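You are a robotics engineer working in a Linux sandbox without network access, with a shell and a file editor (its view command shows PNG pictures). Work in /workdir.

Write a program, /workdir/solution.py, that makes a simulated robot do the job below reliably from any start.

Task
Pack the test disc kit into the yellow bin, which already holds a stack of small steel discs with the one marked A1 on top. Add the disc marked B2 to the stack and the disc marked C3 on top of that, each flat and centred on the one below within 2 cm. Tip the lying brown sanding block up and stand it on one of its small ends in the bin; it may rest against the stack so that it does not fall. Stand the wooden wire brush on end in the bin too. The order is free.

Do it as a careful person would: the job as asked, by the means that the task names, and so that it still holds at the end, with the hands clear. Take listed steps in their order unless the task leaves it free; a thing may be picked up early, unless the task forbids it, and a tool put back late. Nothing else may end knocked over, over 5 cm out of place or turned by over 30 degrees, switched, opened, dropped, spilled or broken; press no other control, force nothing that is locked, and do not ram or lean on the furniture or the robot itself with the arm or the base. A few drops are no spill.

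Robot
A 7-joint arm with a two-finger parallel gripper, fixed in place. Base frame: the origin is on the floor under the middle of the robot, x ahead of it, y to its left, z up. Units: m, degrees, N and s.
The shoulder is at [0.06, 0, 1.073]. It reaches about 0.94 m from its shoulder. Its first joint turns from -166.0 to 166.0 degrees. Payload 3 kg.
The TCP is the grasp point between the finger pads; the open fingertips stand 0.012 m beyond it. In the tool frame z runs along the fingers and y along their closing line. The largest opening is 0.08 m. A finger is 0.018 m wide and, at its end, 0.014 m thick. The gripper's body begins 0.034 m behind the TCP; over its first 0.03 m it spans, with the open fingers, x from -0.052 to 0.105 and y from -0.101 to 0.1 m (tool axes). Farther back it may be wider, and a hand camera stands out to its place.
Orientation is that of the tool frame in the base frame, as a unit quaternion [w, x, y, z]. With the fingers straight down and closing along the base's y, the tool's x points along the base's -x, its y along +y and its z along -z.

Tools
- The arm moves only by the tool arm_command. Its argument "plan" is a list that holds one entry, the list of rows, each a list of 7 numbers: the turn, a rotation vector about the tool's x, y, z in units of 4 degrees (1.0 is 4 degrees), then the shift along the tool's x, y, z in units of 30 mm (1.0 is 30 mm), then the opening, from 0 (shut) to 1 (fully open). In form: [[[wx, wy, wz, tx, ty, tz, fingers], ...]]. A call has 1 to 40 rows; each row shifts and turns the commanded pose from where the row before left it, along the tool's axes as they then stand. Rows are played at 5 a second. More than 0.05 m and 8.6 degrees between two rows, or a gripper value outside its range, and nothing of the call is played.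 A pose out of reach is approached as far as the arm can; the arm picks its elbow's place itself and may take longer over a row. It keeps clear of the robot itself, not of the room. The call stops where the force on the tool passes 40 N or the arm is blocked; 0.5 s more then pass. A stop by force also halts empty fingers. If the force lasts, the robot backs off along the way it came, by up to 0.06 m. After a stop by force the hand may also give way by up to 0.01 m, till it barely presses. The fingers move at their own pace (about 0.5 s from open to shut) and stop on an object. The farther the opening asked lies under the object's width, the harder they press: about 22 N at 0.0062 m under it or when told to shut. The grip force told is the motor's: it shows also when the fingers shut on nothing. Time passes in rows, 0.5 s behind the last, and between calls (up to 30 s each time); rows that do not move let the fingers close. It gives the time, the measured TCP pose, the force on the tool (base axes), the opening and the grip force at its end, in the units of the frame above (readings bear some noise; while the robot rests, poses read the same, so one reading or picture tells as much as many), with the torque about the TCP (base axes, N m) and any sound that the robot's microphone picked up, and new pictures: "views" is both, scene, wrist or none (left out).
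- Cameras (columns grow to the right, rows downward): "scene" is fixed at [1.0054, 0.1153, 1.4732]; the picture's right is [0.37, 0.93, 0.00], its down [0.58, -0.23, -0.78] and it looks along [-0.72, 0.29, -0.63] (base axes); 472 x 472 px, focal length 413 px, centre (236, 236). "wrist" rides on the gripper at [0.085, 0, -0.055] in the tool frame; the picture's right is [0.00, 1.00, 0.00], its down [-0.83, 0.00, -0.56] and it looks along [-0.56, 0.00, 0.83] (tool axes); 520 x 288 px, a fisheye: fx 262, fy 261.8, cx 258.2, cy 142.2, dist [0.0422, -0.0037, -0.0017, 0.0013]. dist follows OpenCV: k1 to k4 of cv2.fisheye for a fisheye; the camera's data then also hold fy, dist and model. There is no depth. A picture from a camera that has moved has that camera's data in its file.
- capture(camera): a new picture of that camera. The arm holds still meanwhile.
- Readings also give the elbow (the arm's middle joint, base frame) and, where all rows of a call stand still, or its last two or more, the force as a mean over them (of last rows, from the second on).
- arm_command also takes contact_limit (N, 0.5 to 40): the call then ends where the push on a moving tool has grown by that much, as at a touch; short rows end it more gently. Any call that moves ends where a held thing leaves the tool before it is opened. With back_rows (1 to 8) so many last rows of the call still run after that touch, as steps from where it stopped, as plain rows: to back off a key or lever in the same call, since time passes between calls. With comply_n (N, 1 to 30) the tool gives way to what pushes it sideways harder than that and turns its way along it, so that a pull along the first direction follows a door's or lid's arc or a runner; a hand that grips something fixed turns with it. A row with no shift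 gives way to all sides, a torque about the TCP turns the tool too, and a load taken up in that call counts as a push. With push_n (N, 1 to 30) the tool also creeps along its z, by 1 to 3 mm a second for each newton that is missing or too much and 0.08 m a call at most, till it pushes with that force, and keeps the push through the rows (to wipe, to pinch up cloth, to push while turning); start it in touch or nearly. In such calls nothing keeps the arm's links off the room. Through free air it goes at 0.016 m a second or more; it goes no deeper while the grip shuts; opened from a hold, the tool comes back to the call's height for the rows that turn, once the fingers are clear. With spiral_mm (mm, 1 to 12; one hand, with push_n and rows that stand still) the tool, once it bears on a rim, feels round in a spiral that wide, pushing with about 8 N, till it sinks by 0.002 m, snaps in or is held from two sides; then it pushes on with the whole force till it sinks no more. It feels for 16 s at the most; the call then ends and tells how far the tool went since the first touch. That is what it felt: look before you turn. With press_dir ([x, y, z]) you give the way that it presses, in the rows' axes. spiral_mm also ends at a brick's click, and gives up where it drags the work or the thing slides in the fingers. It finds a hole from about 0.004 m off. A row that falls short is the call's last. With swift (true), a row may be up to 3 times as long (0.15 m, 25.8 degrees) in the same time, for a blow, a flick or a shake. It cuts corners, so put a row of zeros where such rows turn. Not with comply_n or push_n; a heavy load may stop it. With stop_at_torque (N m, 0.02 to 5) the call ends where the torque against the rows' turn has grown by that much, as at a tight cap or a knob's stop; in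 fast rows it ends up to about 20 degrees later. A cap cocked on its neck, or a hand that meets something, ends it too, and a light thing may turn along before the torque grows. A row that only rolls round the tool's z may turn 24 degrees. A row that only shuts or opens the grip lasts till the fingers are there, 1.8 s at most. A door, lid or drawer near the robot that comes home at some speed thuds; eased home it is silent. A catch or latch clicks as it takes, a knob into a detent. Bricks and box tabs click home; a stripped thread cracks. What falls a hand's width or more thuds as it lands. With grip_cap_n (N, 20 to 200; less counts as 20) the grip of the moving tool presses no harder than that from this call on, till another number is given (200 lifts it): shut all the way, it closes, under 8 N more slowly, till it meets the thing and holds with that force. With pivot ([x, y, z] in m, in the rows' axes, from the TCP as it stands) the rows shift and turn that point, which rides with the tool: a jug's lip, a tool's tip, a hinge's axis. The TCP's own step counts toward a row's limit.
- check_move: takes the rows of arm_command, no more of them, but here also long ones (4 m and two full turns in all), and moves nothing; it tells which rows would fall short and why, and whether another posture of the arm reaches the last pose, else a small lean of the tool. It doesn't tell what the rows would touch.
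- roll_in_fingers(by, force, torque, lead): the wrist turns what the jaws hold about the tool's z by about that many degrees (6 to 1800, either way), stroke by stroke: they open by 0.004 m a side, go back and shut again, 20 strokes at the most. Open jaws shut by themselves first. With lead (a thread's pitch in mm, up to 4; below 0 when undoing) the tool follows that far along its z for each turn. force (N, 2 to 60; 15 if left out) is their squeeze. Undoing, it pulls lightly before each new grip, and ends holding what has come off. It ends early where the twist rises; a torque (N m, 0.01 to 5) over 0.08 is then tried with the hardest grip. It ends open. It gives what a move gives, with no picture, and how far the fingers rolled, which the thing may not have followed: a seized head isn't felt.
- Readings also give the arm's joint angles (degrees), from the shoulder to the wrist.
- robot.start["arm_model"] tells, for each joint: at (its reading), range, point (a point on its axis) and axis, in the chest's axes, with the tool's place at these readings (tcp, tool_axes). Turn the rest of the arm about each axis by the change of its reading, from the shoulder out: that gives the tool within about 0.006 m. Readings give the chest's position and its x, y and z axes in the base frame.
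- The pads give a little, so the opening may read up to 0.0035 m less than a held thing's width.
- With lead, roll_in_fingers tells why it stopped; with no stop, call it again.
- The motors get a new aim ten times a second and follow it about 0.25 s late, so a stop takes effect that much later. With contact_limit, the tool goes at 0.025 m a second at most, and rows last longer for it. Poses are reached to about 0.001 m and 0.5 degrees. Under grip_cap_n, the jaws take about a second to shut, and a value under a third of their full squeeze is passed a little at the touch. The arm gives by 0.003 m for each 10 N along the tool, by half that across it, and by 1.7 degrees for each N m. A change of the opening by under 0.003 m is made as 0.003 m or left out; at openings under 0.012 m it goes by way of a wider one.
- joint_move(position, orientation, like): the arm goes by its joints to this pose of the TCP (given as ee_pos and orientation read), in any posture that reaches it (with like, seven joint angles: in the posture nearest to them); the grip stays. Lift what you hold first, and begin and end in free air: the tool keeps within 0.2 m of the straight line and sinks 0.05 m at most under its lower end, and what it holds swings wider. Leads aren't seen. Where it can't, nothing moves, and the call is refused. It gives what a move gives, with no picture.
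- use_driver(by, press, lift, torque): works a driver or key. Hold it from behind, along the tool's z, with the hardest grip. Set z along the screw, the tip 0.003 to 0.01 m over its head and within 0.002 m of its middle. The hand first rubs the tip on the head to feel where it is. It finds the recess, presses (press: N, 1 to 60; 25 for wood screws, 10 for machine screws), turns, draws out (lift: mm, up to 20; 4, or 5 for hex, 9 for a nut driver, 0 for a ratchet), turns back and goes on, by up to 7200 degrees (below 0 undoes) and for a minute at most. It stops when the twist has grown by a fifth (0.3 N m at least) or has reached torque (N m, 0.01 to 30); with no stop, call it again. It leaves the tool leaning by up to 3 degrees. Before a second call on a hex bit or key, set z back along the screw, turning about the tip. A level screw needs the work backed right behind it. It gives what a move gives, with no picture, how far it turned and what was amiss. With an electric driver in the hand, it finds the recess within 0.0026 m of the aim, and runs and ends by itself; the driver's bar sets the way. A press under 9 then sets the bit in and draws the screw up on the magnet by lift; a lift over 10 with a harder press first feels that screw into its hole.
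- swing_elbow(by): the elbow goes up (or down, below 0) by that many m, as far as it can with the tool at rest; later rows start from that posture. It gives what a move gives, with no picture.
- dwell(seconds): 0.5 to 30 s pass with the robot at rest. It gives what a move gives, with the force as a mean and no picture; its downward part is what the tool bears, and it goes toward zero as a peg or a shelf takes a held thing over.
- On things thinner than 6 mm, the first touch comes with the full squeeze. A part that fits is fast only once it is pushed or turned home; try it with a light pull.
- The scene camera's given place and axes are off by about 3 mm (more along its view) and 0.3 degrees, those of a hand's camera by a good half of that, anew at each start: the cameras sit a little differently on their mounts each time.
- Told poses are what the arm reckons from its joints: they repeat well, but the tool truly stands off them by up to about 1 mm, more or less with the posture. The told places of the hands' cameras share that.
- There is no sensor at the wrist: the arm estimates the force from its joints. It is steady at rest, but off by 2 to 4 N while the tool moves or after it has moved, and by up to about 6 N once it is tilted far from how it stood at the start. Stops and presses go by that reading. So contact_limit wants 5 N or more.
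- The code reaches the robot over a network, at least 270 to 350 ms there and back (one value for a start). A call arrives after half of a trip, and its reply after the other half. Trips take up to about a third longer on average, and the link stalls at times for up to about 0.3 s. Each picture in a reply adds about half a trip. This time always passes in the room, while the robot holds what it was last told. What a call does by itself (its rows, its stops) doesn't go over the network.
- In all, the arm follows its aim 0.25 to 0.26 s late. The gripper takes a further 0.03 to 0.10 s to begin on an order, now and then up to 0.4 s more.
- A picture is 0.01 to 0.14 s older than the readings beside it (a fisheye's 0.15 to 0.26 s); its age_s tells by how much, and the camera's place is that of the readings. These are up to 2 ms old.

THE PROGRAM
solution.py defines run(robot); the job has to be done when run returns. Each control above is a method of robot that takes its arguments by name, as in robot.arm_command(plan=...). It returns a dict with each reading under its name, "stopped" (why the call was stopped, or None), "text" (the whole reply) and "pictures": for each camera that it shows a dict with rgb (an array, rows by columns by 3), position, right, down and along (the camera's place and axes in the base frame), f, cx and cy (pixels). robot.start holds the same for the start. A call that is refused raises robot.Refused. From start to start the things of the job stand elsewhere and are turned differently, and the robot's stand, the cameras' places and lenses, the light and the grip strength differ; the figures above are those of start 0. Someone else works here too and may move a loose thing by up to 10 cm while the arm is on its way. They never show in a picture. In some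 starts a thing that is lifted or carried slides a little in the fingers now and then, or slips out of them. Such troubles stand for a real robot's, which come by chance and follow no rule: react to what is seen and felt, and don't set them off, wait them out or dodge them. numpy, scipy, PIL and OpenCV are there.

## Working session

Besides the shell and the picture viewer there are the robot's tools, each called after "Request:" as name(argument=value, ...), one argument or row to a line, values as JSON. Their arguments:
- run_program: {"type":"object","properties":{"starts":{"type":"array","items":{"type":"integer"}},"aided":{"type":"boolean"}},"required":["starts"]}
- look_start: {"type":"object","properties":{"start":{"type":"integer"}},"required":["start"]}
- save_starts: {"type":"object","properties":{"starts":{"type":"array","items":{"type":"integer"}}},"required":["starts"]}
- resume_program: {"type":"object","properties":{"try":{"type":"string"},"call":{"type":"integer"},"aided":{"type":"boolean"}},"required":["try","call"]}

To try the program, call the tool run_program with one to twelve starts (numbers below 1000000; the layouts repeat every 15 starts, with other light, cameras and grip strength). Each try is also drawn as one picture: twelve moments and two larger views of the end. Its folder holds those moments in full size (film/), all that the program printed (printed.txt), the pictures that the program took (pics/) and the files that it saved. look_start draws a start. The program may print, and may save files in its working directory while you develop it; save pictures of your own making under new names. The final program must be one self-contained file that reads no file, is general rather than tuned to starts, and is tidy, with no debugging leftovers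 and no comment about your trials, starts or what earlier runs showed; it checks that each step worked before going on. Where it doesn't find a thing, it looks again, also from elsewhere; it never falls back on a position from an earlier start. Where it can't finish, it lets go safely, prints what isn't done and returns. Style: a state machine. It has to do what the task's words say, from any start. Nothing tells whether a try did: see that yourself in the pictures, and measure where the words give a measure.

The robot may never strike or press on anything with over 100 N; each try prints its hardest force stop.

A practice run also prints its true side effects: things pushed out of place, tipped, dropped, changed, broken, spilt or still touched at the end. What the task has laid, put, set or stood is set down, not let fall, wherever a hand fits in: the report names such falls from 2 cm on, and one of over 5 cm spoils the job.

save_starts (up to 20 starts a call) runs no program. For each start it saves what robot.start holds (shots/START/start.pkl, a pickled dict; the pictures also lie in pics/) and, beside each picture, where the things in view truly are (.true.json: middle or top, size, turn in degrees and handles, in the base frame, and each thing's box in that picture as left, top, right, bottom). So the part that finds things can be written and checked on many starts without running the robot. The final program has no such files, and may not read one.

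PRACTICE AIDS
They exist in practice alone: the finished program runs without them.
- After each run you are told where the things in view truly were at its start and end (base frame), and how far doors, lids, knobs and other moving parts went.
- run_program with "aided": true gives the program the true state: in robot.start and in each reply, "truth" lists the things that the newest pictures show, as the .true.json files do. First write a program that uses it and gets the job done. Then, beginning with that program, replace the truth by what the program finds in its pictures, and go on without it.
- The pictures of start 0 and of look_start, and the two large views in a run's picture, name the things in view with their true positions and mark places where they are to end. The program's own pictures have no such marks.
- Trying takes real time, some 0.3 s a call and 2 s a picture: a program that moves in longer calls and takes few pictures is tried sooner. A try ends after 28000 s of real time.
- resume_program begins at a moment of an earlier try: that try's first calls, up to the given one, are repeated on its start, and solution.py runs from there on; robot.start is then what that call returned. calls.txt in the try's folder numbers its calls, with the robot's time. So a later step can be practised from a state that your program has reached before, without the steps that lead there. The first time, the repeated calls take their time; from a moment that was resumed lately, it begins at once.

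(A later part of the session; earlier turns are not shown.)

```bash
cd /workdir; cat src/45_eyes.py src/50_job.py
```

```text
# ---------------------------------------------------------------------------- taking pictures


class Eyes:
    def __init__(self, arm):
        self.arm, self.mount_error = arm, np.zeros(3)

    def scene(self, hidden=()):
        return View(self.arm.robot.capture(camera="scene")["pictures"]["scene"], hidden)

    def wrist(self):
        fingers = [self.arm.pose.apply(part) for part in finger_parts(self.arm.width)]
        return View(self.arm.robot.capture(camera="wrist")["pictures"]["wrist"], fingers, self.mount_error)

    def look(self, target, offset, lowest, rolls=range(0, 360, 30)):
        """A wrist view of the target from about that offset, with the hand no lower than lowest."""
        arm = self.arm
        outward = level(target + offset - arm.model.shoulder)
        for reach in (0.78, 0.68, 0.55):
            eye = target + offset - unit(outward) * max(0, np.linalg.norm(outward) - reach)
            ahead, poses = unit(target - eye), []
            for roll in rolls:
                side = unit(np.cross(ahead, turn(Z, roll) @ X))
                rotation = np.column_stack([np.cross(side, ahead), side, ahead]) @ turn(Y, 28)
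                poses.append(above(Pose(eye - rotation @ CAMERA_AT, rotation), (), lowest))
            postures, strain = arm.model.solve(poses)
            for k in np.argsort(strain + travel(arm.joints, postures))[:3]:
                if strain[k] < STRAIN_LIMIT and self.rise(lowest) and arm.jump(poses[k], postures[k]):
                    return self.wrist()
        return None

    def rise(self, lowest):
        """Lifts the empty hand into free air, drawing it in a little where straight up is out of reach."""
        arm = self.arm
        goal = above(arm.pose, (), lowest)
        if goal.gap(arm.pose)[0] < 0.01:
            return True
        inward = unit(level(arm.model.shoulder - goal.p))
        goals = [goal.shifted(inward * by) for by in (0, 0.04, 0.1)]
        return arm.move(next((goal for goal in goals if arm.can_follow(goal)), goals[-1]))

    def calibrate(self, rests, centre, views):
        """Finds how far the wrist camera is off its told place, from views of one disc with the hand
        turned different ways.  Returns the disc's true pose, or None where too few views show it."""
        seen = [(view, fit(DISC, disc, [view], (0.01, 0.01, 0.03, 0, 0, 0)))
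                for view in views for disc in locate(DISC, rests, [view], centre, 0.06)[:1]]
        seen = [(view, disc) for view, disc in seen if agreement(DISC, disc, view) > 0.8]
        if len(seen) < 3:
            return None
        middle = np.mean([disc.p for _, disc in seen], axis=0)
        rest = min(rests, key=lambda rest: abs(rest.p[2] - middle[2])).shifted(level(middle))
        rows = np.vstack([np.hstack([np.eye(3)[:, :2], -view.axes.T]) for view, _ in seen])
        misses = np.concatenate([disc.p - rest.p for _, disc in seen])
        answer = np.linalg.solve(rows.T @ rows + np.diag([0, 0, 0.1, 0.1, 2]), rows.T @ misses)
        if np.abs(rows @ answer - misses).max() > 0.008:
            return None
        self.mount_error = self.mount_error + answer[2:]
        for view in views:
            view.eye = view.eye + answer[2:] @ view.axes
        return rest.shifted(np.append(answer[:2], 0))



# ---------------------------------------------------------------------------- the job

ITEMS = {"B2": DISC, "C3": DISC, "block": BLOCK, "brush": BRUSH}
UNDER = {"B2": "A1", "C3": "B2"}
TASKS = {"B2": "disc B2 is not on the stack", "C3": "disc C3 is not on the stack",
         "block": "the sanding block does not stand in the bin", "brush": "the wire brush does not stand in the bin"}
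MAX_SETBACKS = 8
WORK_AREA = np.array([0.4, 0.4, TABLE])


class State(Enum):
    FIND_BIN = auto()
    SURVEY = auto()
    CHOOSE = auto()
    FIND = auto()
    PLAN = auto()
    DRAG = auto()
    GRASP = auto()
    LIFT = auto()
    CARRY = auto()
    SET_DOWN = auto()
    PUT_BACK = auto()
    CHECK = auto()
    FINISH = auto()
    END = auto()


class Job:
    """Each state is the method of its name and returns the next state."""

    def __init__(self, robot):
        self.robot, self.arm = robot, Arm(robot)
        self.eyes = Eyes(self.arm)
        self.box = None                                 # the bin's pose
        self.packed = {}                                # poses in the bin's frame, by name
        self.places = {item: [] for item in ITEMS}      # where to look first for each item
        self.table = []                                 # points known to lie over the table
        self.setbacks = Counter()
        self.item = self.thing = self.views = self.room = self.move = self.chosen = self.held = self.goal = None
        self.banned = []

    def run(self):
        state = State.FIND_BIN
        while state is not State.END:
            state = getattr(self, state.name.lower())()

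    # ---- what is known

    @property
    def shape(self):
        return ITEMS[self.item]

    def solids(self):
        inside = [(ITEMS.get(name, DISC), self.box @ pose) for name, pose in self.packed.items()]
        return [(BIN, self.box), *inside] if self.box else []

    def free_air(self):
        return max([FREE_AIR] + [np.vstack(parts_at(*solid))[:, 2].max() + 0.07 for solid in self.solids()])

    def in_bin(self, point):
        return depth_inside(self.box.apply(BIN.parts[0]), point) > 0

    def holding(self, within=0.006):
        return abs(self.arm.width - self.move.width) < within

    def rests(self, item, in_bin):
        """The heights and tilts at which the item may be at rest, the likeliest last."""
        ground = TABLE + BIN_FLOOR * in_bin
        if ITEMS[item] is DISC:
            on_stack = [self.box.p[2] + self.packed[UNDER[item]].p[2] + DISC_HEIGHT] if in_bin else []
            return [Pose(z * Z, np.eye(3)) for z in [ground + DISC_HEIGHT / 2, *on_stack]]
        if ITEMS[item] is BLOCK:
            return [Pose((ground + height / 2) * Z, tilt) for height, tilt in zip(BLOCK_SIZE, (ON_END, ON_SIDE, np.eye(3)))]
        return [Pose((ground + 0.02) * Z, np.eye(3))]

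    def setback(self, reason, then):
        print(f"{self.item or 'bin'}: {reason}")
        self.setbacks[self.item] += 1
        return then

    # ---- looking

    def look(self, target, offset, **options):
        return self.eyes.look(target, offset, self.free_air(), **options)

    def look_from_both_sides(self, target, side, height):
        views = [self.look(target, way * side + height * Z) for way in (-1, 1)]
        return [view for view in views if view]

    def wide_views(self):
        """The scene camera's view, then wrist views from high up all over the work area."""
        yield self.eyes.scene()
        for offset in [np.zeros(3), *ring(0.27, 0, 6)]:
            view = self.look(WORK_AREA + offset, 0.45 * Z)
            if view:
                yield view

    def candidates(self, item, view):
        """Points outside the bin where the view may show the item."""
        found = find_shape(ITEMS[item], self.rests(item, False)[-1], [view], WORK_AREA, 0.6)
        return [pose.p for score, pose in found if score > 0.36 and not self.in_bin(pose.p)]

    def hints(self):
        yield from list(self.places[self.item])
        for view in self.wide_views():
            view.hide([self.box.apply(np.vstack(BIN.parts))] + [part for s in self.solids() for part in parts_at(*s)])
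            yield from self.candidates(self.item, view)

    def identify(self, disc, view):
        """Reads the disc's mark, from nearer by where the first view does not show it clearly."""
        mark = read_mark(disc, [view])
        if mark is None and self.arm.feel(above(self.arm.pose.shifted(-0.1 * Z), (), self.free_air() - 0.055)):
            mark = read_mark(disc, [self.eyes.wrist()])
        return mark

    def measure_hold(self):
        """Finds how the thing sits in the fingers; returns the view, with that thing blanked out."""
        view, tool = self.eyes.wrist(), self.arm.pose
        guess = tool @ self.held
        if self.shape is BRUSH:
            pivot = (self.held @ Pose(BRUSH_GRIP, np.eye(3))).p
            guess = find_swing([tool @ hanging(swing).shifted(pivot) for swing in range(-45, 60)], view)
        spin = 0 if self.shape is DISC else 2
        seen = fit(self.shape, guess, [view], (0.005, 0.001, 0.004, 1, 3, spin), tool.R, (16, 10, 6, 3, 3, 2, 2))
        if fits(self.shape, seen, [view]) > 0.6:
            self.held = tool.inverse() @ seen
        view.hide(parts_at(self.shape, tool @ self.held) + [(tool @ self.held).apply(BRISTLES)] * (self.shape is BRUSH))
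        return view

    def aim(self, view):
        """Centres a disc's goal on the disc below; false where the view does not show the stack and
        the bin where they were."""
        top = self.box @ self.packed[next(name for name in ("C3", "B2", "A1") if name in self.packed)]
        seen = fit(DISC, top, [view], (0.004, 0.004, 0, 0, 0, 0))
        stack, walls = agreement(DISC, seen, view), agreement(BIN, self.box, view)
        if self.shape is DISC and stack > 0.7:
            self.goal = Pose(seen.p + DISC_HEIGHT * Z, self.goal.R)
            return True
        return not (stack < 0.35 or walls < 0.35)

    # ---- states

    def find_bin(self):
        for wide in self.wide_views():
            spot = find_yellow(wide, WORK_AREA, 0.7)
            view = None if spot is None else self.look(spot, 0.45 * Z)
            for box in locate(BIN, [Pose(TABLE * Z, np.eye(3))], [view], spot) if view else []:
                self.box = box
                return State.CHECK if self.packed else State.SURVEY
        return self.setback("not found", State.FINISH)

    def survey(self):
        """Looks at the stack with the hand turned four ways."""
        centre = self.box.apply([0, 0.06, 0.08])
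        views = [self.look(centre, 0.23 * Z, rolls=(roll - 20, roll, roll + 20)) for roll in range(0, 360, 90)]
        views = [view for view in views if view]
        tops = [Pose((TABLE + BIN_FLOOR + (count - 0.5) * DISC_HEIGHT) * Z, np.eye(3)) for count in range(2, 6)]
        stack = self.eyes.calibrate(tops, centre, views)
        if stack:
            self.box = fit(BIN, self.box, views, ON_A_LEVEL, reaches=(20, 12, 6, 3, 2, 2))
        if not stack or fits(BIN, self.box, views) < 0.8:
            return self.setback("its stack was not made out", State.FIND_BIN if self.setbacks[None] < 3 else State.FINISH)
        self.packed["A1"] = self.box.inverse() @ stack
        self.table += list(self.box.apply(BIN.parts[0]))
        first = View(self.robot.start["pictures"]["scene"])
        self.places = {item: self.candidates(item, first) for item in ITEMS}
        return State.CHOOSE

    def choose(self):
        for item in ITEMS:
            if item not in self.packed and UNDER.get(item, "A1") in self.packed and self.setbacks[item] < MAX_SETBACKS:
                if item != self.item:
                    self.item, self.banned = item, []
                return State.FIND
        return State.FINISH

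    def find(self):
        if self.arm.opening < FULL_OPENING:
            self.arm.set_fingers(FULL_OPENING)
        tried = []
        for hint in self.hints():
            if any(np.linalg.norm(level(hint - point)) < 0.03 for point in tried):
                continue
            tried.append(hint)
            view = self.look(level(hint) + (TABLE + 0.02) * Z, (0.29 if self.shape is DISC else 0.34) * Z)
            for thing in locate(self.shape, self.rests(self.item, self.in_bin(hint)), [view], hint) if view else []:
                mark = self.identify(thing, view) if self.shape is DISC else self.item
                if mark:
                    self.places[mark] = [thing.p]
                    self.table += list(np.vstack(parts_at(self.shape, thing)))
                    tried.append(thing.p)
                if mark == self.item:
                    self.thing, self.views = thing, [view]
                    return State.PLAN
        self.places[self.item] = []
        self.setbacks[self.item] += 3
        return self.setback("not found", State.CHECK)

    def plan(self):
        centre = self.thing.apply(BRUSH_GRIP / 2) if self.shape is BRUSH else self.thing.p
        side = np.cross(Z, unit(level(centre - self.arm.model.shoulder)))
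        views = self.look_from_both_sides(centre, 0.1 * side, 0.35)
        thing = fit(self.shape, self.thing, views + self.views, ON_A_LEVEL)
        if not views or not max(agreement(self.shape, thing, view) for view in views) > 0.65:
            return self.setback("no longer where it was seen", State.CHOOSE)
        self.thing, self.room = thing, Room(self.solids(), views + self.views, self.shape, thing)
        self.move = self.move_for(thing)
        self.chosen = make_plan(self.arm.model, self.room, self.move, self.banned)
        lying_block = self.shape is BLOCK and abs(thing.R[2, 0]) < 0.5
        if lying_block and (not self.chosen or (self.chosen.crowding > 1.2 and self.setbacks[self.item] < 4)):
            drag = drag_move(self.arm.model, self.room, thing, np.array(self.table))
            way = make_plan(self.arm.model, self.room, drag)
            if way:
                self.move, self.chosen = drag, way
                return State.DRAG
        if self.chosen:
            return State.GRASP
        self.banned = []
        self.setbacks[self.item] += 2
        return self.setback("no room for the hand", State.CHOOSE)

    def move_for(self, thing):
        if self.shape is DISC:
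            return stack_move(thing, self.box @ self.packed[UNDER[self.item]])
        if self.shape is BRUSH:
            return brush_move(thing, self.box, [pose for shape, pose in self.solids() if shape is DISC])
        if abs(thing.R[2, 0]) > 0.5:
            return block_move(thing, self.box)
        return tip_move(thing, free_spots(self.room, thing, np.array(self.table)))

    def approach(self):
        """Brings the open hand close to the thing and looks once more; the tool's pose for the grip."""
        arm, thing, grip = self.arm, self.chosen.thing, self.chosen.grip
        tool = thing @ grip.tool
        arm.set_fingers(self.move.opening)
        high = above(overhead(tool), (), self.free_air())
        if not (self.eyes.rise(self.free_air()) and arm.jump(high, self.chosen.posture) and arm.feel(backed_off(tool))):
            self.banned.append(tool)
            return None
        view = self.eyes.wrist()
        seen = fit(self.shape, thing, [view], (0.005, 0.005, 0, 0, 0, 0 if self.shape is DISC else 3),
                   reaches=(14, 8, 5, 3, 2, 2))
        if fits(self.shape, seen, [view]) < 0.75 or seen.gap(thing)[0] > 0.012:
            return None
        if self.shape is DISC and read_mark(seen, [view]) not in (None, self.item):
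            return None
        self.thing = seen
        return seen @ grip.tool

    def withdraw(self):
        """Takes the open hand back along the fingers and then up."""
        self.arm.move(backed_off(self.arm.pose), speed=0.08)
        self.eyes.rise(self.free_air())

    def drag(self):
        arm, tool = self.arm, self.approach()
        if tool is None:
            return self.setback("could not get at it", State.CHOOSE)
        cost, _ = weigh_goals(arm.model, self.room, self.move, self.chosen.grip.held)
        goal = self.move.goals[cost.argmin()][1]
        arm.feel(backed_off(tool, 0.01))
        arm.feel(backed_off(tool, -0.006), speed=0.012, limit=6)
        if abs(arm.pose.p[2] - tool.p[2]) < 0.005:
            arm.move((goal @ self.chosen.grip.tool).at_height(arm.pose.p[2]), speed=0.04, push_n=8)
            self.places[self.item] = [goal.p]
        self.withdraw()
        return self.setback("drawn into the open", State.CHOOSE)

    def grasp(self):
        arm, tool = self.arm, self.approach()
        if tool is None:
            return self.setback("could not get at it, or it has moved", State.CHOOSE)
        if not arm.feel(backed_off(tool, APPROACH - 0.005), tool):
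            self.banned.append(tool)
            self.withdraw()
            return self.setback("the hand met something", State.CHOOSE)
        arm.set_fingers(0, rows=8, grip_cap_n=20 if self.shape is BRUSH else 200)
        if self.holding(0.0025):
            return State.LIFT
        arm.set_fingers(self.move.opening)
        self.withdraw()
        return self.setback("missed", State.CHOOSE)

    def lost(self):
        self.places[self.item] = [self.arm.pose.apply(self.held.p)]
        self.arm.set_fingers(self.move.opening)
        return self.setback("slipped out of the fingers", State.CHOOSE)

    def lift(self):
        self.held = self.chosen.grip.held
        self.arm.move(*lift_route(self.shape, self.thing, self.chosen.grip, self.arm.model.shoulder), speed=0.1)
        if not self.holding():
            return self.lost()
        self.measure_hold()
        return State.CARRY

    def transport(self, hover, posture):
        """Carries the load to the pose, turning the short or the long way round, else by the joints."""
        arm = self.arm
        height = max(arm.pose.p[2], hover.p[2])
        start, end = arm.pose.at_height(height), hover.at_height(height)
        extra = -360 * np.sign(rotation_vector(end.R @ start.R.T)[2])
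        long_way = [start.towards(end, share).turned(turn(Z, extra * share)) for share in np.arange(1, 13) / 12]
        for route in ([start, end, hover], [start, *long_way, hover]):
            if arm.can_follow(*route):
                return arm.move(*route)
        return arm.move(start.shifted(0.06 * Z)) and arm.jump(end.shifted(0.06 * Z), posture) and arm.move(hover)

    def carry(self):
        arm = self.arm
        cost, postures = weigh_goals(arm.model, self.room, self.move, self.held)
        if not np.isfinite(cost).any():
            return self.setback("cannot be put down as it is held", State.PUT_BACK)
        best = np.argmin(cost + travel(arm.joints, postures))
        self.goal = self.move.goals[best][1]
        arrived = self.transport(self.hover(), postures[best])
        if not self.holding():
            return self.lost()
        if not arrived:
            self.move.goals.pop(best)
            return self.setback("could not be carried there", State.CARRY if self.move.goals else State.PUT_BACK)
        view = self.measure_hold()
        if self.in_bin(self.goal.p) and not self.aim(view):
            return self.setback("the bin is not where it was", State.PUT_BACK)
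        return State.SET_DOWN

    def hover(self):
        return above(self.goal @ self.held.inverse(), parts_at(self.shape, self.held))

    def set_down(self):
        arm, goal = self.arm, self.goal
        route = [goal.shifted(0.012 * Z)]
        if self.shape is BRUSH:
            goal = goal.turned(turn(-self.box.R[:, 0], 9), goal.apply(BRUSH_FOOT) + 0.055 * Z)
            goal = goal.shifted((self.box.p[2] + BIN_FLOOR - goal.apply(BRUSH_FOOT)[2]) * Z)
            route = [self.goal.shifted(0.02 * Z), goal.shifted(0.012 * Z)]
        tool = goal @ self.held.inverse()
        clear = arm.move(self.hover(), speed=0.06) and arm.feel(*[pose @ self.held.inverse() for pose in route], limit=6)
        landed = clear and not arm.feel(tool.shifted(-0.012 * Z), speed=0.012, limit=5)
        if not self.holding():
            return self.lost()
        if not landed:
            arm.move(self.hover(), speed=0.06)
            self.measure_hold()
            return self.setback("did not land where it should",
                                State.CARRY if self.setbacks[self.item] < MAX_SETBACKS else State.PUT_BACK)
        self.goal = arm.pose @ self.held
        arm.set_fingers(self.move.opening, rows=6)
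        self.withdraw()
        self.places[self.item], self.banned = [goal.p], []
        if not self.in_bin(goal.p):
            return State.CHOOSE
        self.packed[self.item] = self.box.inverse() @ goal
        return State.CHECK

    def put_back(self):
        arm, grip = self.arm, self.chosen.grip
        *low, high = lift_route(self.shape, self.thing, grip, arm.model.shoulder)
        self.transport(high, arm.model.solve([high])[0][0])
        arm.feel(*low[::-1], self.thing @ grip.tool, limit=12)
        arm.set_fingers(self.move.opening, rows=6)
        self.withdraw()
        self.banned.append(self.thing @ grip.tool)
        return State.CHECK

    def check(self):
        """Looks into the bin and keeps as packed only what stands there as it should."""
        views = self.look_from_both_sides(self.box.apply([0, 0.02, 0.1]), 0.09 * self.box.R[:, 0], 0.28)
        box = fit(BIN, self.box, views, ON_A_LEVEL, reaches=(14, 8, 5, 3, 2, 2))
        if fits(BIN, box, views) < 0.75:
            return self.setback("the bin has moved", State.FIND_BIN if self.setbacks[self.item] < MAX_SETBACKS else State.FINISH)
        if box.gap(self.box)[0] > 0.0025 or box.gap(self.box)[1] > 1.2:
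            self.box = box
        for item in [item for item in ITEMS if item in self.packed and not (item == "B2" and "C3" in self.packed)]:
            pose = self.seen_packed(item, views)
            if pose:
                self.packed[item] = self.box.inverse() @ pose
            else:
                self.places[item] = [self.box.apply(self.packed.pop(item).p)]
                self.item = item
                self.setback("does not stand as it should", None)
        return State.CHOOSE

    def seen_packed(self, item, views):
        shape, pose = ITEMS[item], self.box @ self.packed[item]
        if shape is DISC:
            below = self.box @ self.packed[UNDER[item]]
            found = locate(DISC, [pose], views, pose.p, 0.06)
            return found[0] if found and np.linalg.norm(level(found[0].p - below.p)) < 0.012 else None
        guesses, most = [pose], 15
        if shape is BRUSH:
            foot, most = pose.apply(BRUSH_FOOT), 25
            guesses = [pose.turned(self.box.R @ turn(X, -back) @ turn(Y, aside) @ self.box.R.T, foot)
                       for back, aside in product((0, 5, 10), (-4, 0, 4))]
        seen = max([fit(shape, guess, views, (0.008, 0.008, 0.002, 4, 4, 8)) for guess in guesses],
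                   key=lambda guess: fits(shape, guess, views))
        lean = angle_between(seen.R[:, 0], np.sign(seen.R[2, 0]) * Z)
        return seen if fits(shape, seen, views) > 0.5 and lean < most else None

    def finish(self):
        self.eyes.rise(self.free_air())
        undone = [task for item, task in TASKS.items() if item not in self.packed]
        print("Not done: " + "; ".join(undone) + "." if undone else "The kit is packed.")
        return State.END


def run(robot):
    Job(robot).run()
```

```bash
cd /workdir; cat src/20_vision.py src/22_marks.py; cat dev/harness.py dev/replay.py dev/summ.py dev/odd.py dev/sub.py; cat build.sh; ls runs
```

```text
# ---------------------------------------------------------------------------- seeing


class View:
    """One picture: its camera and the layers that are searched.  What is hidden reads as nan."""

    def __init__(self, picture, hidden=(), mount_error=np.zeros(3)):
        self.axes = Rotation.from_matrix([picture[k] for k in ("right", "down", "along")]).as_matrix()
        self.eye = picture["position"] + mount_error @ self.axes
        self.focal = np.array([picture["f"], picture.get("fy", picture["f"])])
        self.centre = np.array([picture["cx"], picture["cy"]]) - 0.5
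        self.dist = picture["dist"] if picture.get("model") == "fisheye" else None

        rgb = cv2.GaussianBlur(np.asarray(picture["rgb"], np.float32), (0, 0), 0.7)
        peak = rgb.max(2)
        grey = rgb[(np.ptp(rgb, axis=2) < 0.3 * peak) & (peak > 70) & (peak < 250)]
        rgb /= np.median(grey, axis=0) if len(grey) else 150
        red, green, blue = rgb.transpose(2, 0, 1)
        warmth = (red - blue) / (red + blue + 0.12)
        hue = (red - green) / np.maximum(red - blue, 0.01)
        bright, tint = np.log(blue + 0.15), np.ptp(rgb, axis=2) / (rgb.max(2) + 0.1)
        steep = np.hypot(*np.gradient(cv2.GaussianBlur(bright, (0, 0), 1.0)))
        busy = ndimage.binary_closing((steep > 0.018) | (blue < 0.45) | (tint > 0.22), np.ones((7, 7)), border_value=1)
        patches, _ = ndimage.label(~busy)
        self.layers = {
            "bright": bright,
            "tint": tint,
            "bare": (~busy & (np.bincount(patches.ravel())[patches] > 700)).astype(np.float32),
            "blue": ramp(warmth, -0.12, -0.24),
            "yellow": ramp(warmth, 0.1, 0.45) * ramp(hue, 0.42, 0.32) * ramp(hue, 0.0, 0.1),
            "wood": ramp(warmth, 0.04, 0.22) * ramp(hue, 0.29, 0.39) * ramp(hue, 0.8, 0.65) * ramp(red, 0.15, 0.35)}
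        self.hide(hidden)

    def hide(self, parts):
        mask = np.zeros(self.layers["tint"].shape, np.uint8)
        for part in parts:
            cv2.fillConvexPoly(mask, cv2.convexHull(self.pixels(part).round().astype(np.int32)), 1)
        for layer in self.layers.values():
            layer[cv2.dilate(mask, np.ones((7, 7))) > 0] = np.nan

    def pixels(self, points):
        seen = (points - self.eye) @ self.axes.T
        aside = np.hypot(seen[..., 0], seen[..., 1]) + 1e-9
        angle = np.minimum(np.arctan2(aside, seen[..., 2]), 1.5)
        radius = np.tan(angle) if self.dist is None else angle * np.polyval([*self.dist[::-1], 1], angle ** 2)
        return seen[..., :2] * (radius / aside)[..., None] * self.focal + self.centre

    def at_pixels(self, layer, pixels):
        return ndimage.map_coordinates(self.layers[layer], [pixels[..., 1], pixels[..., 0]], order=1, cval=np.nan)

    def at(self, layer, points):
        return self.at_pixels(layer, self.pixels(points))


def mean_of_seen(values, unseen=0.0):
    count = np.isfinite(values).sum(0)
    return np.where(count > 0, np.nansum(values, axis=0) / np.maximum(count, 1), unseen)


def level_grid(centre, half, spacing):
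    steps = np.arange(-round(half / spacing), round(half / spacing) + 1) * spacing
    return centre + steps[:, None, None] * X + steps[None, :, None] * Y


def silhouette(shape, eye):
    """Points on the shape's outline as seen from eye, and outward directions there (shape's frame)."""
    if shape is DISC:
        outward = ring(1, 0, 60)
        return DISC_FACE_RADIUS * outward + DISC_HEIGHT / 2 * Z, outward
    ahead = unit(np.vstack(shape.parts).mean(0) - eye)
    side = unit(np.cross(ahead, np.eye(3)[np.abs(ahead).argmin()]))
    across = np.column_stack([side, np.cross(ahead, side)])

    def flat(points):
        return (points - eye) @ across / np.maximum((points - eye) @ ahead, 0.01)[:, None]

    parts = shape.parts + [BRISTLES] * (shape is BRUSH and bool(eye[2] < 0))
    hulls = [ConvexHull(flat(part)) for part in parts]
    found = []
    for part, hull in zip(parts, hulls):
        corners = part[hull.vertices]
        sides = np.roll(corners, -1, axis=0) - corners
        lengths = np.linalg.norm(flat(corners + sides) - flat(corners), axis=1)
        ends = np.cumsum(lengths)
        along = np.arange(0.003, ends[-1], 0.008)
        k = np.searchsorted(ends, along)
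        points = corners[k] + sides[k] * (1 - (ends[k] - along) / lengths[k])[:, None]
        outward = unit(np.cross(sides[k], points - eye))
        probe = flat(points + 0.0005 * outward)
        covered = np.any([(probe @ h.equations[:, :2].T + h.equations[:, 2]).max(1) < 0 for h in hulls], axis=0)
        if part is BRISTLES:
            found.append((points[covered], -outward[covered]))
        else:
            found.append((points[~covered], outward[~covered]))
    return tuple(np.vstack(column) for column in zip(*found))


def edge_offsets(shape, pose, view, reach):
    """For the outline's points in view: where they are, their normals in the picture, how many
    pixels farther out the picture's edge lies, and how clear that edge is (0 to 1)."""
    eye = pose.inverse().apply(view.eye)
    points, outward = silhouette(shape, eye)
    pixels = view.pixels(pose.apply(points))
    along = np.cross(Z, outward) if shape is DISC else np.cross(points - eye, outward)
    normals = unit(view.pixels(pose.apply(points + 0.001 * unit(along))) - pixels)[:, ::-1] * [1, -1]
    normals *= np.sign(np.sum(normals * (view.pixels(pose.apply(points + 0.001 * outward)) - pixels), 1))[:, None]
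    steps = np.arange(-reach - 2, reach + 2.1, 0.25)
    profile = view.at_pixels(shape.layer, pixels[:, None] + steps[:, None] * normals[:, None])
    seen = np.isfinite(profile[:, np.abs(steps) < 3]).all(1)
    fall = np.nan_to_num(-ndimage.gaussian_filter1d(profile, 2.5, axis=1, order=1) * 4)
    if shape is DISC:
        flank_shows = np.sum(outward * unit(eye - points), axis=1) > 0.05
        fall = np.where(flank_shows[:, None], fall, np.abs(fall)) * 4
    best = (fall * np.exp(-0.5 * (steps / reach) ** 2)).argmax(1)
    clarity = ramp(fall[np.arange(len(best)), best], 0.04, 0.16)
    return pose.apply(points)[seen], normals[seen], steps[best][seen], clarity[seen]


def agreement(shape, pose, view):
    """The share of the outline in view that lies on an edge; nan where little of it is in view."""
    points, _, offsets, clarity = edge_offsets(shape, pose, view, 3)
    if len(points) < 20:
        return np.nan
    slack = 1.5 + 0.002 * view.focal[0] / np.linalg.norm(points - view.eye, axis=1)
    return np.mean(clarity * (np.abs(offsets) < slack))


def fits(shape, pose, views):
    return float(mean_of_seen(np.array([agreement(shape, pose, view) for view in views])))


def fit(shape, pose, views, play, axes=np.eye(3), reaches=(8, 5, 3, 3, 2, 2)):
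    """Moves the shape till its outline lies on the edges in the views.  play tells how far it may
    be off along (m) and about (degrees) each of the axes."""
    play = np.array(play, float) * np.repeat([1, np.pi / 180], 3)
    total = np.zeros(6)
    for reach in reaches:
        slopes, offsets, weights = [], [], []
        for view in views:
            points, normals, offset, clarity = edge_offsets(shape, pose, view, reach)
            moves = [*axes.T] + [np.cross(axis, points - pose.p) for axis in axes.T]
            shifts = [(view.pixels(points + 1e-4 * move) - view.pixels(points)) / 1e-4 for move in moves]
            slopes.append(np.column_stack([np.sum(shift * normals, axis=1) for shift in shifts]) * play)
            offsets.append(offset)
            weights.append(clarity)
        slopes, offsets, weights = map(np.concatenate, (slopes, offsets, weights))
        step = np.zeros(6)
        for spread in np.geomspace(reach, 1, 5):
            weighted = slopes.T * 0.1 * weights / (1 + ((offsets - slopes @ step) / spread) ** 2)
            step = np.linalg.solve(weighted @ slopes + np.eye(6), weighted @ offsets - total)
        total += step
        shift, spin = (step * play).reshape(2, 3) @ axes.T
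        pose = pose.turned(Rotation.from_rotvec(spin).as_matrix()).shifted(shift)
    return pose


ON_A_LEVEL = (0.03, 0.03, 0, 0, 0, 20)


def peaks(score, count, apart):
    tops = np.argwhere(score == ndimage.maximum_filter(score, apart))
    return [tuple(k) for k in tops[np.argsort(-score[tuple(tops.T)])[:count]]]


def find_yellow(view, centre, half):
    """The middle of the largest yellow patch, if it is large enough to be the bin."""
    spacing = 0.005
    grid = level_grid(level(centre) + (TABLE + BIN_RIM / 2) * Z, half, spacing)
    patches, _ = ndimage.label(view.at("yellow", grid) > 0.5)
    sizes = np.bincount(patches[patches > 0], minlength=1)
    return grid[patches == sizes.argmax()].mean(0) if sizes.max() * spacing ** 2 > 0.008 else None


def find_discs(views, centre, half, top, count):
    """The likeliest places of a disc with its top face at that height: [(score, pose)]."""
    spacing = 0.0025
    grid, scores = level_grid(level(centre) + top * Z, half, spacing), []
    inner = np.linalg.norm(level_grid(np.zeros(3), 0.024, spacing), axis=2) < 0.024
    inner = (inner / inner.sum()).astype(np.float32)
    for view in views:
        bright = view.at("bright", grid)
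        slope = np.nan_to_num(np.stack(np.gradient(bright), axis=2))
        steep = np.linalg.norm(slope, axis=2)
        slope *= (ramp(steep, 0.01, 0.06) / (steep + 1e-9))[..., None]
        score = np.zeros(bright.shape, np.float32)
        for dx, dy, _ in ring(1, 0, 32):
            edge = np.abs(slope @ [dx, dy]) - np.abs(slope @ [-dy, dx])
            score += np.roll(edge, np.round(-DISC_RADIUS / spacing * np.array([dx, dy])).astype(int), (0, 1)) / 32
        unlike = 0.5 * ramp(steep, 0.03, 0.1) + ramp(np.nan_to_num(view.at("tint", grid)), 0.25, 0.6)
        scores.append(np.where(np.isnan(bright), np.nan, score - cv2.filter2D(unlike, -1, inner)))
    score = mean_of_seen(np.array(scores), -1)
    return [(score[k], Pose(grid[k] - DISC_HEIGHT / 2 * Z, np.eye(3))) for k in peaks(score, count, 21)]


def find_shape(shape, rest, views, centre, half):
    """The likeliest poses of a shape whose height and tilt are those of rest: [(score, pose)]."""
    if shape is DISC:
        return find_discs(views, centre, half, rest.p[2] + DISC_HEIGHT / 2, 4)
    spacing = 0.003
    parts = [part @ rest.R.T for part in shape.parts]
    radius = max(np.linalg.norm(level(part), axis=1).max() for part in parts) + 0.025
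    middle = round(radius / spacing)
    grid = level_grid(level(centre) + (rest.p[2] + np.vstack(parts)[:, 2].max() - 0.004) * Z, half + radius, spacing)
    layer = mean_of_seen(np.array([view.at(shape.layer, grid) for view in views]), 0.2).astype(np.float32)
    best = (-np.inf, None)
    for yaw in range(0, 360, 5):
        inside = np.zeros((2 * middle + 1,) * 2, np.uint8)
        for part in parts:
            corners = ((part @ turn(Z, yaw).T)[:, 1::-1] / spacing + middle) * 8
            cv2.fillConvexPoly(inside, cv2.convexHull(corners.round().astype(np.int32)), 1, shift=3)
        gap = cv2.distanceTransform(1 - inside, cv2.DIST_L2, 3)
        around = (gap > 0) & (gap < 6)
        kernel = (inside / inside.sum() - around / around.sum()).astype(np.float32)
        score = cv2.matchTemplate(layer, kernel, cv2.TM_CCORR)
        i, j = np.unravel_index(score.argmax(), score.shape)
        if score[i, j] > best[0]:
            best = score[i, j], Pose(level(grid[i + middle, j + middle]) + rest.p[2] * Z, turn(Z, yaw) @ rest.R)
    return [best]


def find_swing(hangs, view):
    """Of these poses of the held brush, the one with wood and wires where the picture has them."""
    wood = box_corners(np.linspace(-0.1, 0.012, 20), (-0.004, 0, 0.004), [0.005])
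    wires = box_corners([0.016], (-0.006, 0, 0.006), np.linspace(0.002, -0.02, 8))
    return max(hangs, key=lambda pose: mean_of_seen(view.at("wood", pose.apply(wood)))
               - 0.4 * mean_of_seen(view.at("wood", pose.apply(wires)), 1))


def locate(shape, rests, views, centre, half=0.13):
    """The poses near centre at which the shape's outline fits the views, the best first."""
    poses = [pose for rest in rests for score, pose in find_shape(shape, rest, views, centre, half) if score > 0.3]
    if shape is BIN or shape is BRUSH:
        poses += [pose.turned(turn(Z, 180)) for pose in poses]
    poses = [fit(shape, pose, views, ON_A_LEVEL) for pose in poses]
    scores = np.array([fits(shape, pose, views) for pose in poses])
    return [poses[k] for k in np.argsort(-scores) if scores[k] > 0.72]


# The marks as printed near a disc's rim, one character for each 0.7 mm.
MARK_NAMES = ("B2", "C3")
MARK_PRINT = """
    .++++++++.....+####+..  .....+##+.......+##+..
    .###+++###...+##++##+.  ...+#######...+######.
    .##.....##+..+#...+##.  ..##+....+#+..##+.+##+
    .##.....##........+#+.  ..##......++..+....##.
    .##+...+#+.......+##+.  .+#+..............+##.
    .########+......+##+..  .+#+............+###+.
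    .##+++++##+....+##+...  .+#+............+###+.
    .##.....+##...+##+....  .+##...............##+
    .##.....+##..+##+.....  ..##+.....++..++...###
    .##+...++##..###+++++.  ..+##+...+##.+##+.+##+
    .#########...########.  ...+#######+..#######.
    .++++++++....++++++++.  ....++##++.....+###+..
"""


def read_mark(disc, views):
    """The mark on top of the disc, or None where it cannot be told."""
    ink = np.array([[[".+#".index(c) for c in word] for word in line.split()]
                    for line in MARK_PRINT.strip().splitlines()], np.float32).swapaxes(0, 1)
    patch = level_grid(DISC_HEIGHT / 2 * Z - 0.0235 * Y, 0.0112, 0.0007).swapaxes(0, 1)[::-1][6:-6]
    likeness = []
    for view in views:
        pose = fit(DISC, disc, [view], (0.003, 0.003, 0.001, 0, 0, 0), reaches=(3, 2, 2))
        blur = 1.1 * np.linalg.norm(view.eye - pose.p) / view.focal[0] / 0.0007
        crops = [view.at("bright", pose.p + patch @ turn(Z, yaw).T) for yaw in range(0, 360, 4)]
        crops = [crop for crop in crops if np.isfinite(crop).all() and crop.std() > 0.01]
        if crops:
            prints = [-cv2.GaussianBlur(np.pad(mark, 2), (0, 0), blur) for mark in ink]
            likeness.append([max(cv2.matchTemplate(crop, printed, cv2.TM_CCOEFF_NORMED).max() for crop in crops)
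                             for printed in prints])
    legible = [scores for scores in likeness if max(scores) > 0.75]
    if not legible:
        return None
    scores = np.mean(legible, axis=0)
    return MARK_NAMES[scores.argmax()] if np.ptp(scores) > 0.1 else None



# ================= dev harness (never in the final file) =================
import pickle as _pickle, time as _time, traceback as _tb


class _Rec:
    def __init__(s, robot):
        s._r, s.start, s.Refused, s.log, s.truth = robot, robot.start, robot.Refused, [], {}
        s.out = open('trace.txt', 'w'); s.note(robot.start)
    def note(s, r):
        if r.get('truth'): s.truth = r['truth']
    def say(s, *a):
        print(*a, file=s.out, flush=True)
    def __getattr__(s, name):
        def call(**k):
            try: r = getattr(s._r, name)(**k)
            except s.Refused as e:
                s.log.append((name, k, str(e))); s.say('   ', len(s.log), name, 'REFUSED', str(e)[:150]); raise
            s.log.append((name, k, r)); s.note(r)
            if r.get('stopped'): s.say('   ', len(s.log), name, 'STOP', r['stopped'][:110], r.get('ee_pos'), r.get('force'), r.get('gripper_width'))
            if 'sound' in r: s.say('   ', len(s.log), 'SOUND', r['sound'])
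            return r
        return call


_NAMES = {'disc': 'steel test disc', 'bin': 'parts bin'}


def _miss(rec, shape, pose):
    c = [np.array(o['centre']) for o in rec.truth if o['name'] == _NAMES.get(shape.name, shape.name)]
    p = pose.p + (0.062 * Z if shape is BIN else 0)
    return np.round(1000 * (p - min(c, key=lambda a: np.linalg.norm(a - p))), 1).tolist() if c else ''


def run(robot):
    rec = _Rec(robot); job = Job(rec); state = State.FIND_BIN; t0 = _time.time()
    global fits
    aim0 = Job.aim
    def aim(self, view):
        top = self.box @ self.packed[next(name for name in ("C3", "B2", "A1") if name in self.packed)]
        s = fit(DISC, top, [view], (0.004, 0.004, 0, 0, 0, 0))
        seen.append(f'AIM {agreement(DISC, s, view):.2f} {agreement(BIN, self.box, view):.2f} {np.round(1000 * (s.p - top.p)[:2], 1)}')
        return aim0(self, view)
    Job.aim = aim
    plain = fits
    seen = []
    def fits(shape, pose, views):
        v = plain(shape, pose, views); seen.append(f'{shape.name[:3]}{v:.2f}'); return v
    try:
        while state is not State.END:
            del seen[:]
            nxt = getattr(job, state.name.lower())(); extra = ''
            if state is State.SURVEY and job.box: extra = f'mount {np.round(1000 * job.eyes.mount_error, 1)} bin {_miss(rec, BIN, job.box)} A1 {"A1" in job.packed and _miss(rec, DISC, job.box @ job.packed["A1"])}'
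            if state in (State.FIND, State.PLAN, State.GRASP) and job.thing: extra = f'miss {_miss(rec, job.shape, job.thing)} w {job.arm.width}'
            if state is State.PLAN and job.chosen: extra += f' cost {job.chosen.cost:.2f} crowd {job.chosen.crowding:.2f} lean {angle_between((job.chosen.thing @ job.chosen.grip.tool).R[:, 2], -Z):.0f}'
            if state in (State.LIFT, State.CARRY):
                d = job.held @ job.chosen.grip.held.inverse()
                extra = f'miss {_miss(rec, job.shape, job.arm.pose @ job.held)} slid {np.round(1000 * (job.held.p - job.chosen.grip.held.p), 1)} {np.round(rotation_vector(d.R), 1)} w {job.arm.width}'
            if state is State.CHECK: extra = ' '.join(f'{k} {np.round(1000 * v.p).tolist()} {_miss(rec, ITEMS.get(k, DISC), job.box @ v)}' for k, v in job.packed.items() if k == job.item)
            if state is not State.CHOOSE: rec.say(len(rec.log), f't={job.arm.reading["clock"]:.0f}', job.item, state.name, '->', nxt.name, extra, ' '.join(seen[-6:]))
            state = nxt
    except Exception:
        rec.say(_tb.format_exc()); print(_tb.format_exc()[-600:])
    rec.say('real', round(_time.time() - t0))
    _pickle.dump((robot.start, rec.log), open('rec.pkl', 'wb'))
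import pickle,sys,glob,numpy as np,cv2
sys.path.insert(0,'/workdir/dev')
from data import src
from draw import overlay
from mont import mont
def G(): return src('10','15','20','22','30','40','45','50')
class Refused(Exception): pass
class Replay:
    Refused=Refused
    def __init__(s,run,pos=0):
        s.start,s.log=pickle.load(open(f'/workdir/runs/{run}/rec.pkl','rb')); s.pos=pos
    def __getattr__(s,name):
        def call(**k):
            n,kk,r=s.log[s.pos]
            assert n==name,(s.pos,n,name)
            s.pos+=1
            if isinstance(r,str): raise Refused(r)
            return r
        return call
    def reading(s,i):
        while i>=0:
            r=s.log[i][2]
            if isinstance(r,dict) and 'ee_pos' in r: return r
            i-=1
        return s.start
    def pic(s,i): return list(s.log[i][2]['pictures'].values())[0]
    def truth(s,i,name): return [o for o in s.log[i][2]['truth'] if o['name']==name]
    def view(s,g,i,mount=np.zeros(3)):
        r=s.reading(i); w,x,y,z=r['orientation']
        tool=g['Pose'](np.array(r['ee_pos']),g['Rotation'].from_quat([x,y,z,w]).as_matrix())
        p=s.pic(i)
        return g['View'](p,[tool.apply(a) for a in g['finger_parts'](r['gripper_width'])] if p.get('model')=='fisheye' else (),np.array(mount))
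def upto(run,calls,code=None):
    """replays whole states until the one that would pass `calls`; returns g, job, state"""
    g={}; f=code or f'/workdir/runs/{run}/solution.py'
    exec(compile(open(f).read(),f,'exec'),g)
    r=Replay(run); job=g['Job'](r); state=list(g['State'])[0]
    while r.pos<calls: state=getattr(job,state.name.lower())()
    return g,job,state
"""short summary of a batch: python dev/summ.py 021"""
import sys,glob,re,pickle,numpy as np
for d in sorted(glob.glob(f'/workdir/runs/{sys.argv[1]}_*'),key=lambda a:int(a.split('start')[1].split('_')[0])):
    t=open(d+'/trace.txt').read()
    slid=[np.array(m.split(),float) for m in re.findall(r'(?:B2|C3|block) (?:LIFT|CARRY) .*slid \[([^\]]*)\]',t)]
    rot=[np.array(m.split(),float) for m in re.findall(r'(?:B2|C3|block) (?:LIFT|CARRY) .*slid \[[^\]]*\] \[([^\]]*)\]',t)]
    miss=[np.array(eval(m)) for m in re.findall(r'CARRY -> SET_DOWN miss (\[[^\]]*\])',t)] or [np.zeros(3)]
    print(d.split('start')[1],'slid',max([abs(s).max() for s in slid],default=0),'rot',max([abs(s).max() for s in rot],default=0),'holdmiss',max(abs(m).max() for m in miss),
          'crowd',' '.join(re.findall(r'crowd (\S+)',t)),'aim',' '.join(a+'/'+b for a,b in re.findall(r'AIM (\S+) (\S+)',t)).replace('0.','.').replace('1.00','1'),
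          'end',' '.join(re.findall(r'CHECK -> CHOOSE \w+ (\[[^\]]*\])',t)).replace('.0','').replace(' ',''))
    for l in t.splitlines():
        if re.search('SOUND|REFUSED|Error',l): print('    ',l[:170])
import sys,glob,re,pickle,collections
C=collections.defaultdict(list)
for f in sorted(glob.glob(f'/workdir/runs/{sys.argv[1]}_*/rec.pkl')):
    s,log=pickle.load(open(f,'rb'))
    for i,(n,k,r) in enumerate(log):
        if n in('check_move','capture') or isinstance(r,str): continue
        for l in r['text'].splitlines():
            if not re.match(r'(clock|ee_pos|orientation|force|moment|gripper_width|grasp_force|joint angles|elbow|chest|joints allow|mean force|stopped in row \d+: the force on the tool changed)',l):
                C[re.sub(r'-?\d+(\.\d+)?','#',l)[:110]].append(f'{f.split("start")[1].split("/")[0]}:{i}')
for k,v in C.items(): print(len(v),k,v[:7])
def sub(p,a,b):
    p='/workdir/src/'+p if not p.startswith(('/','dev')) else p
    s=open(p).read(); assert s.count(a)==1,(p,s.count(a),a[:70]); open(p,'w').write(s.replace(a,b))
def between(p,a,b,new):
    p='/workdir/src/'+p
    s=open(p).read(); i=s.index(a); j=s.index(b,i) if b else len(s); open(p,'w').write(s[:i]+new+s[j:])
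#!/bin/sh
cd /workdir
cat src/*.py > solution.py
[ "$1" = dev ] && cat dev/harness.py >> solution.py
python3 -m py_compile solution.py && wc -l solution.py
002_start1
003_start0
004_start0
005_start0
006_start0
007_start0
008_start0
009_start0
010_start4
011_start19
011_start34
011_start4
011_start49
011_start64
011_start79
012_start4
013_start4
014_start4
015_start4
016_start15
016_start16
016_start17
016_start18
016_start19
016_start20
016_start21
016_start22
017_start23
017_start24
017_start25
017_start26
017_start27
017_start28
017_start29
018_start0
019_start1
019_start13
019_start4
019_start7
020_start10
020_start11
020_start12
020_start13
020_start14
020_start2
020_start3
020_start4
020_start5
020_start6
020_start8
020_start9
021_start105
021_start106
021_start107
021_start108
021_start110
021_start111
021_start112
021_start114
021_start116
021_start117
021_start118
021_start119
```

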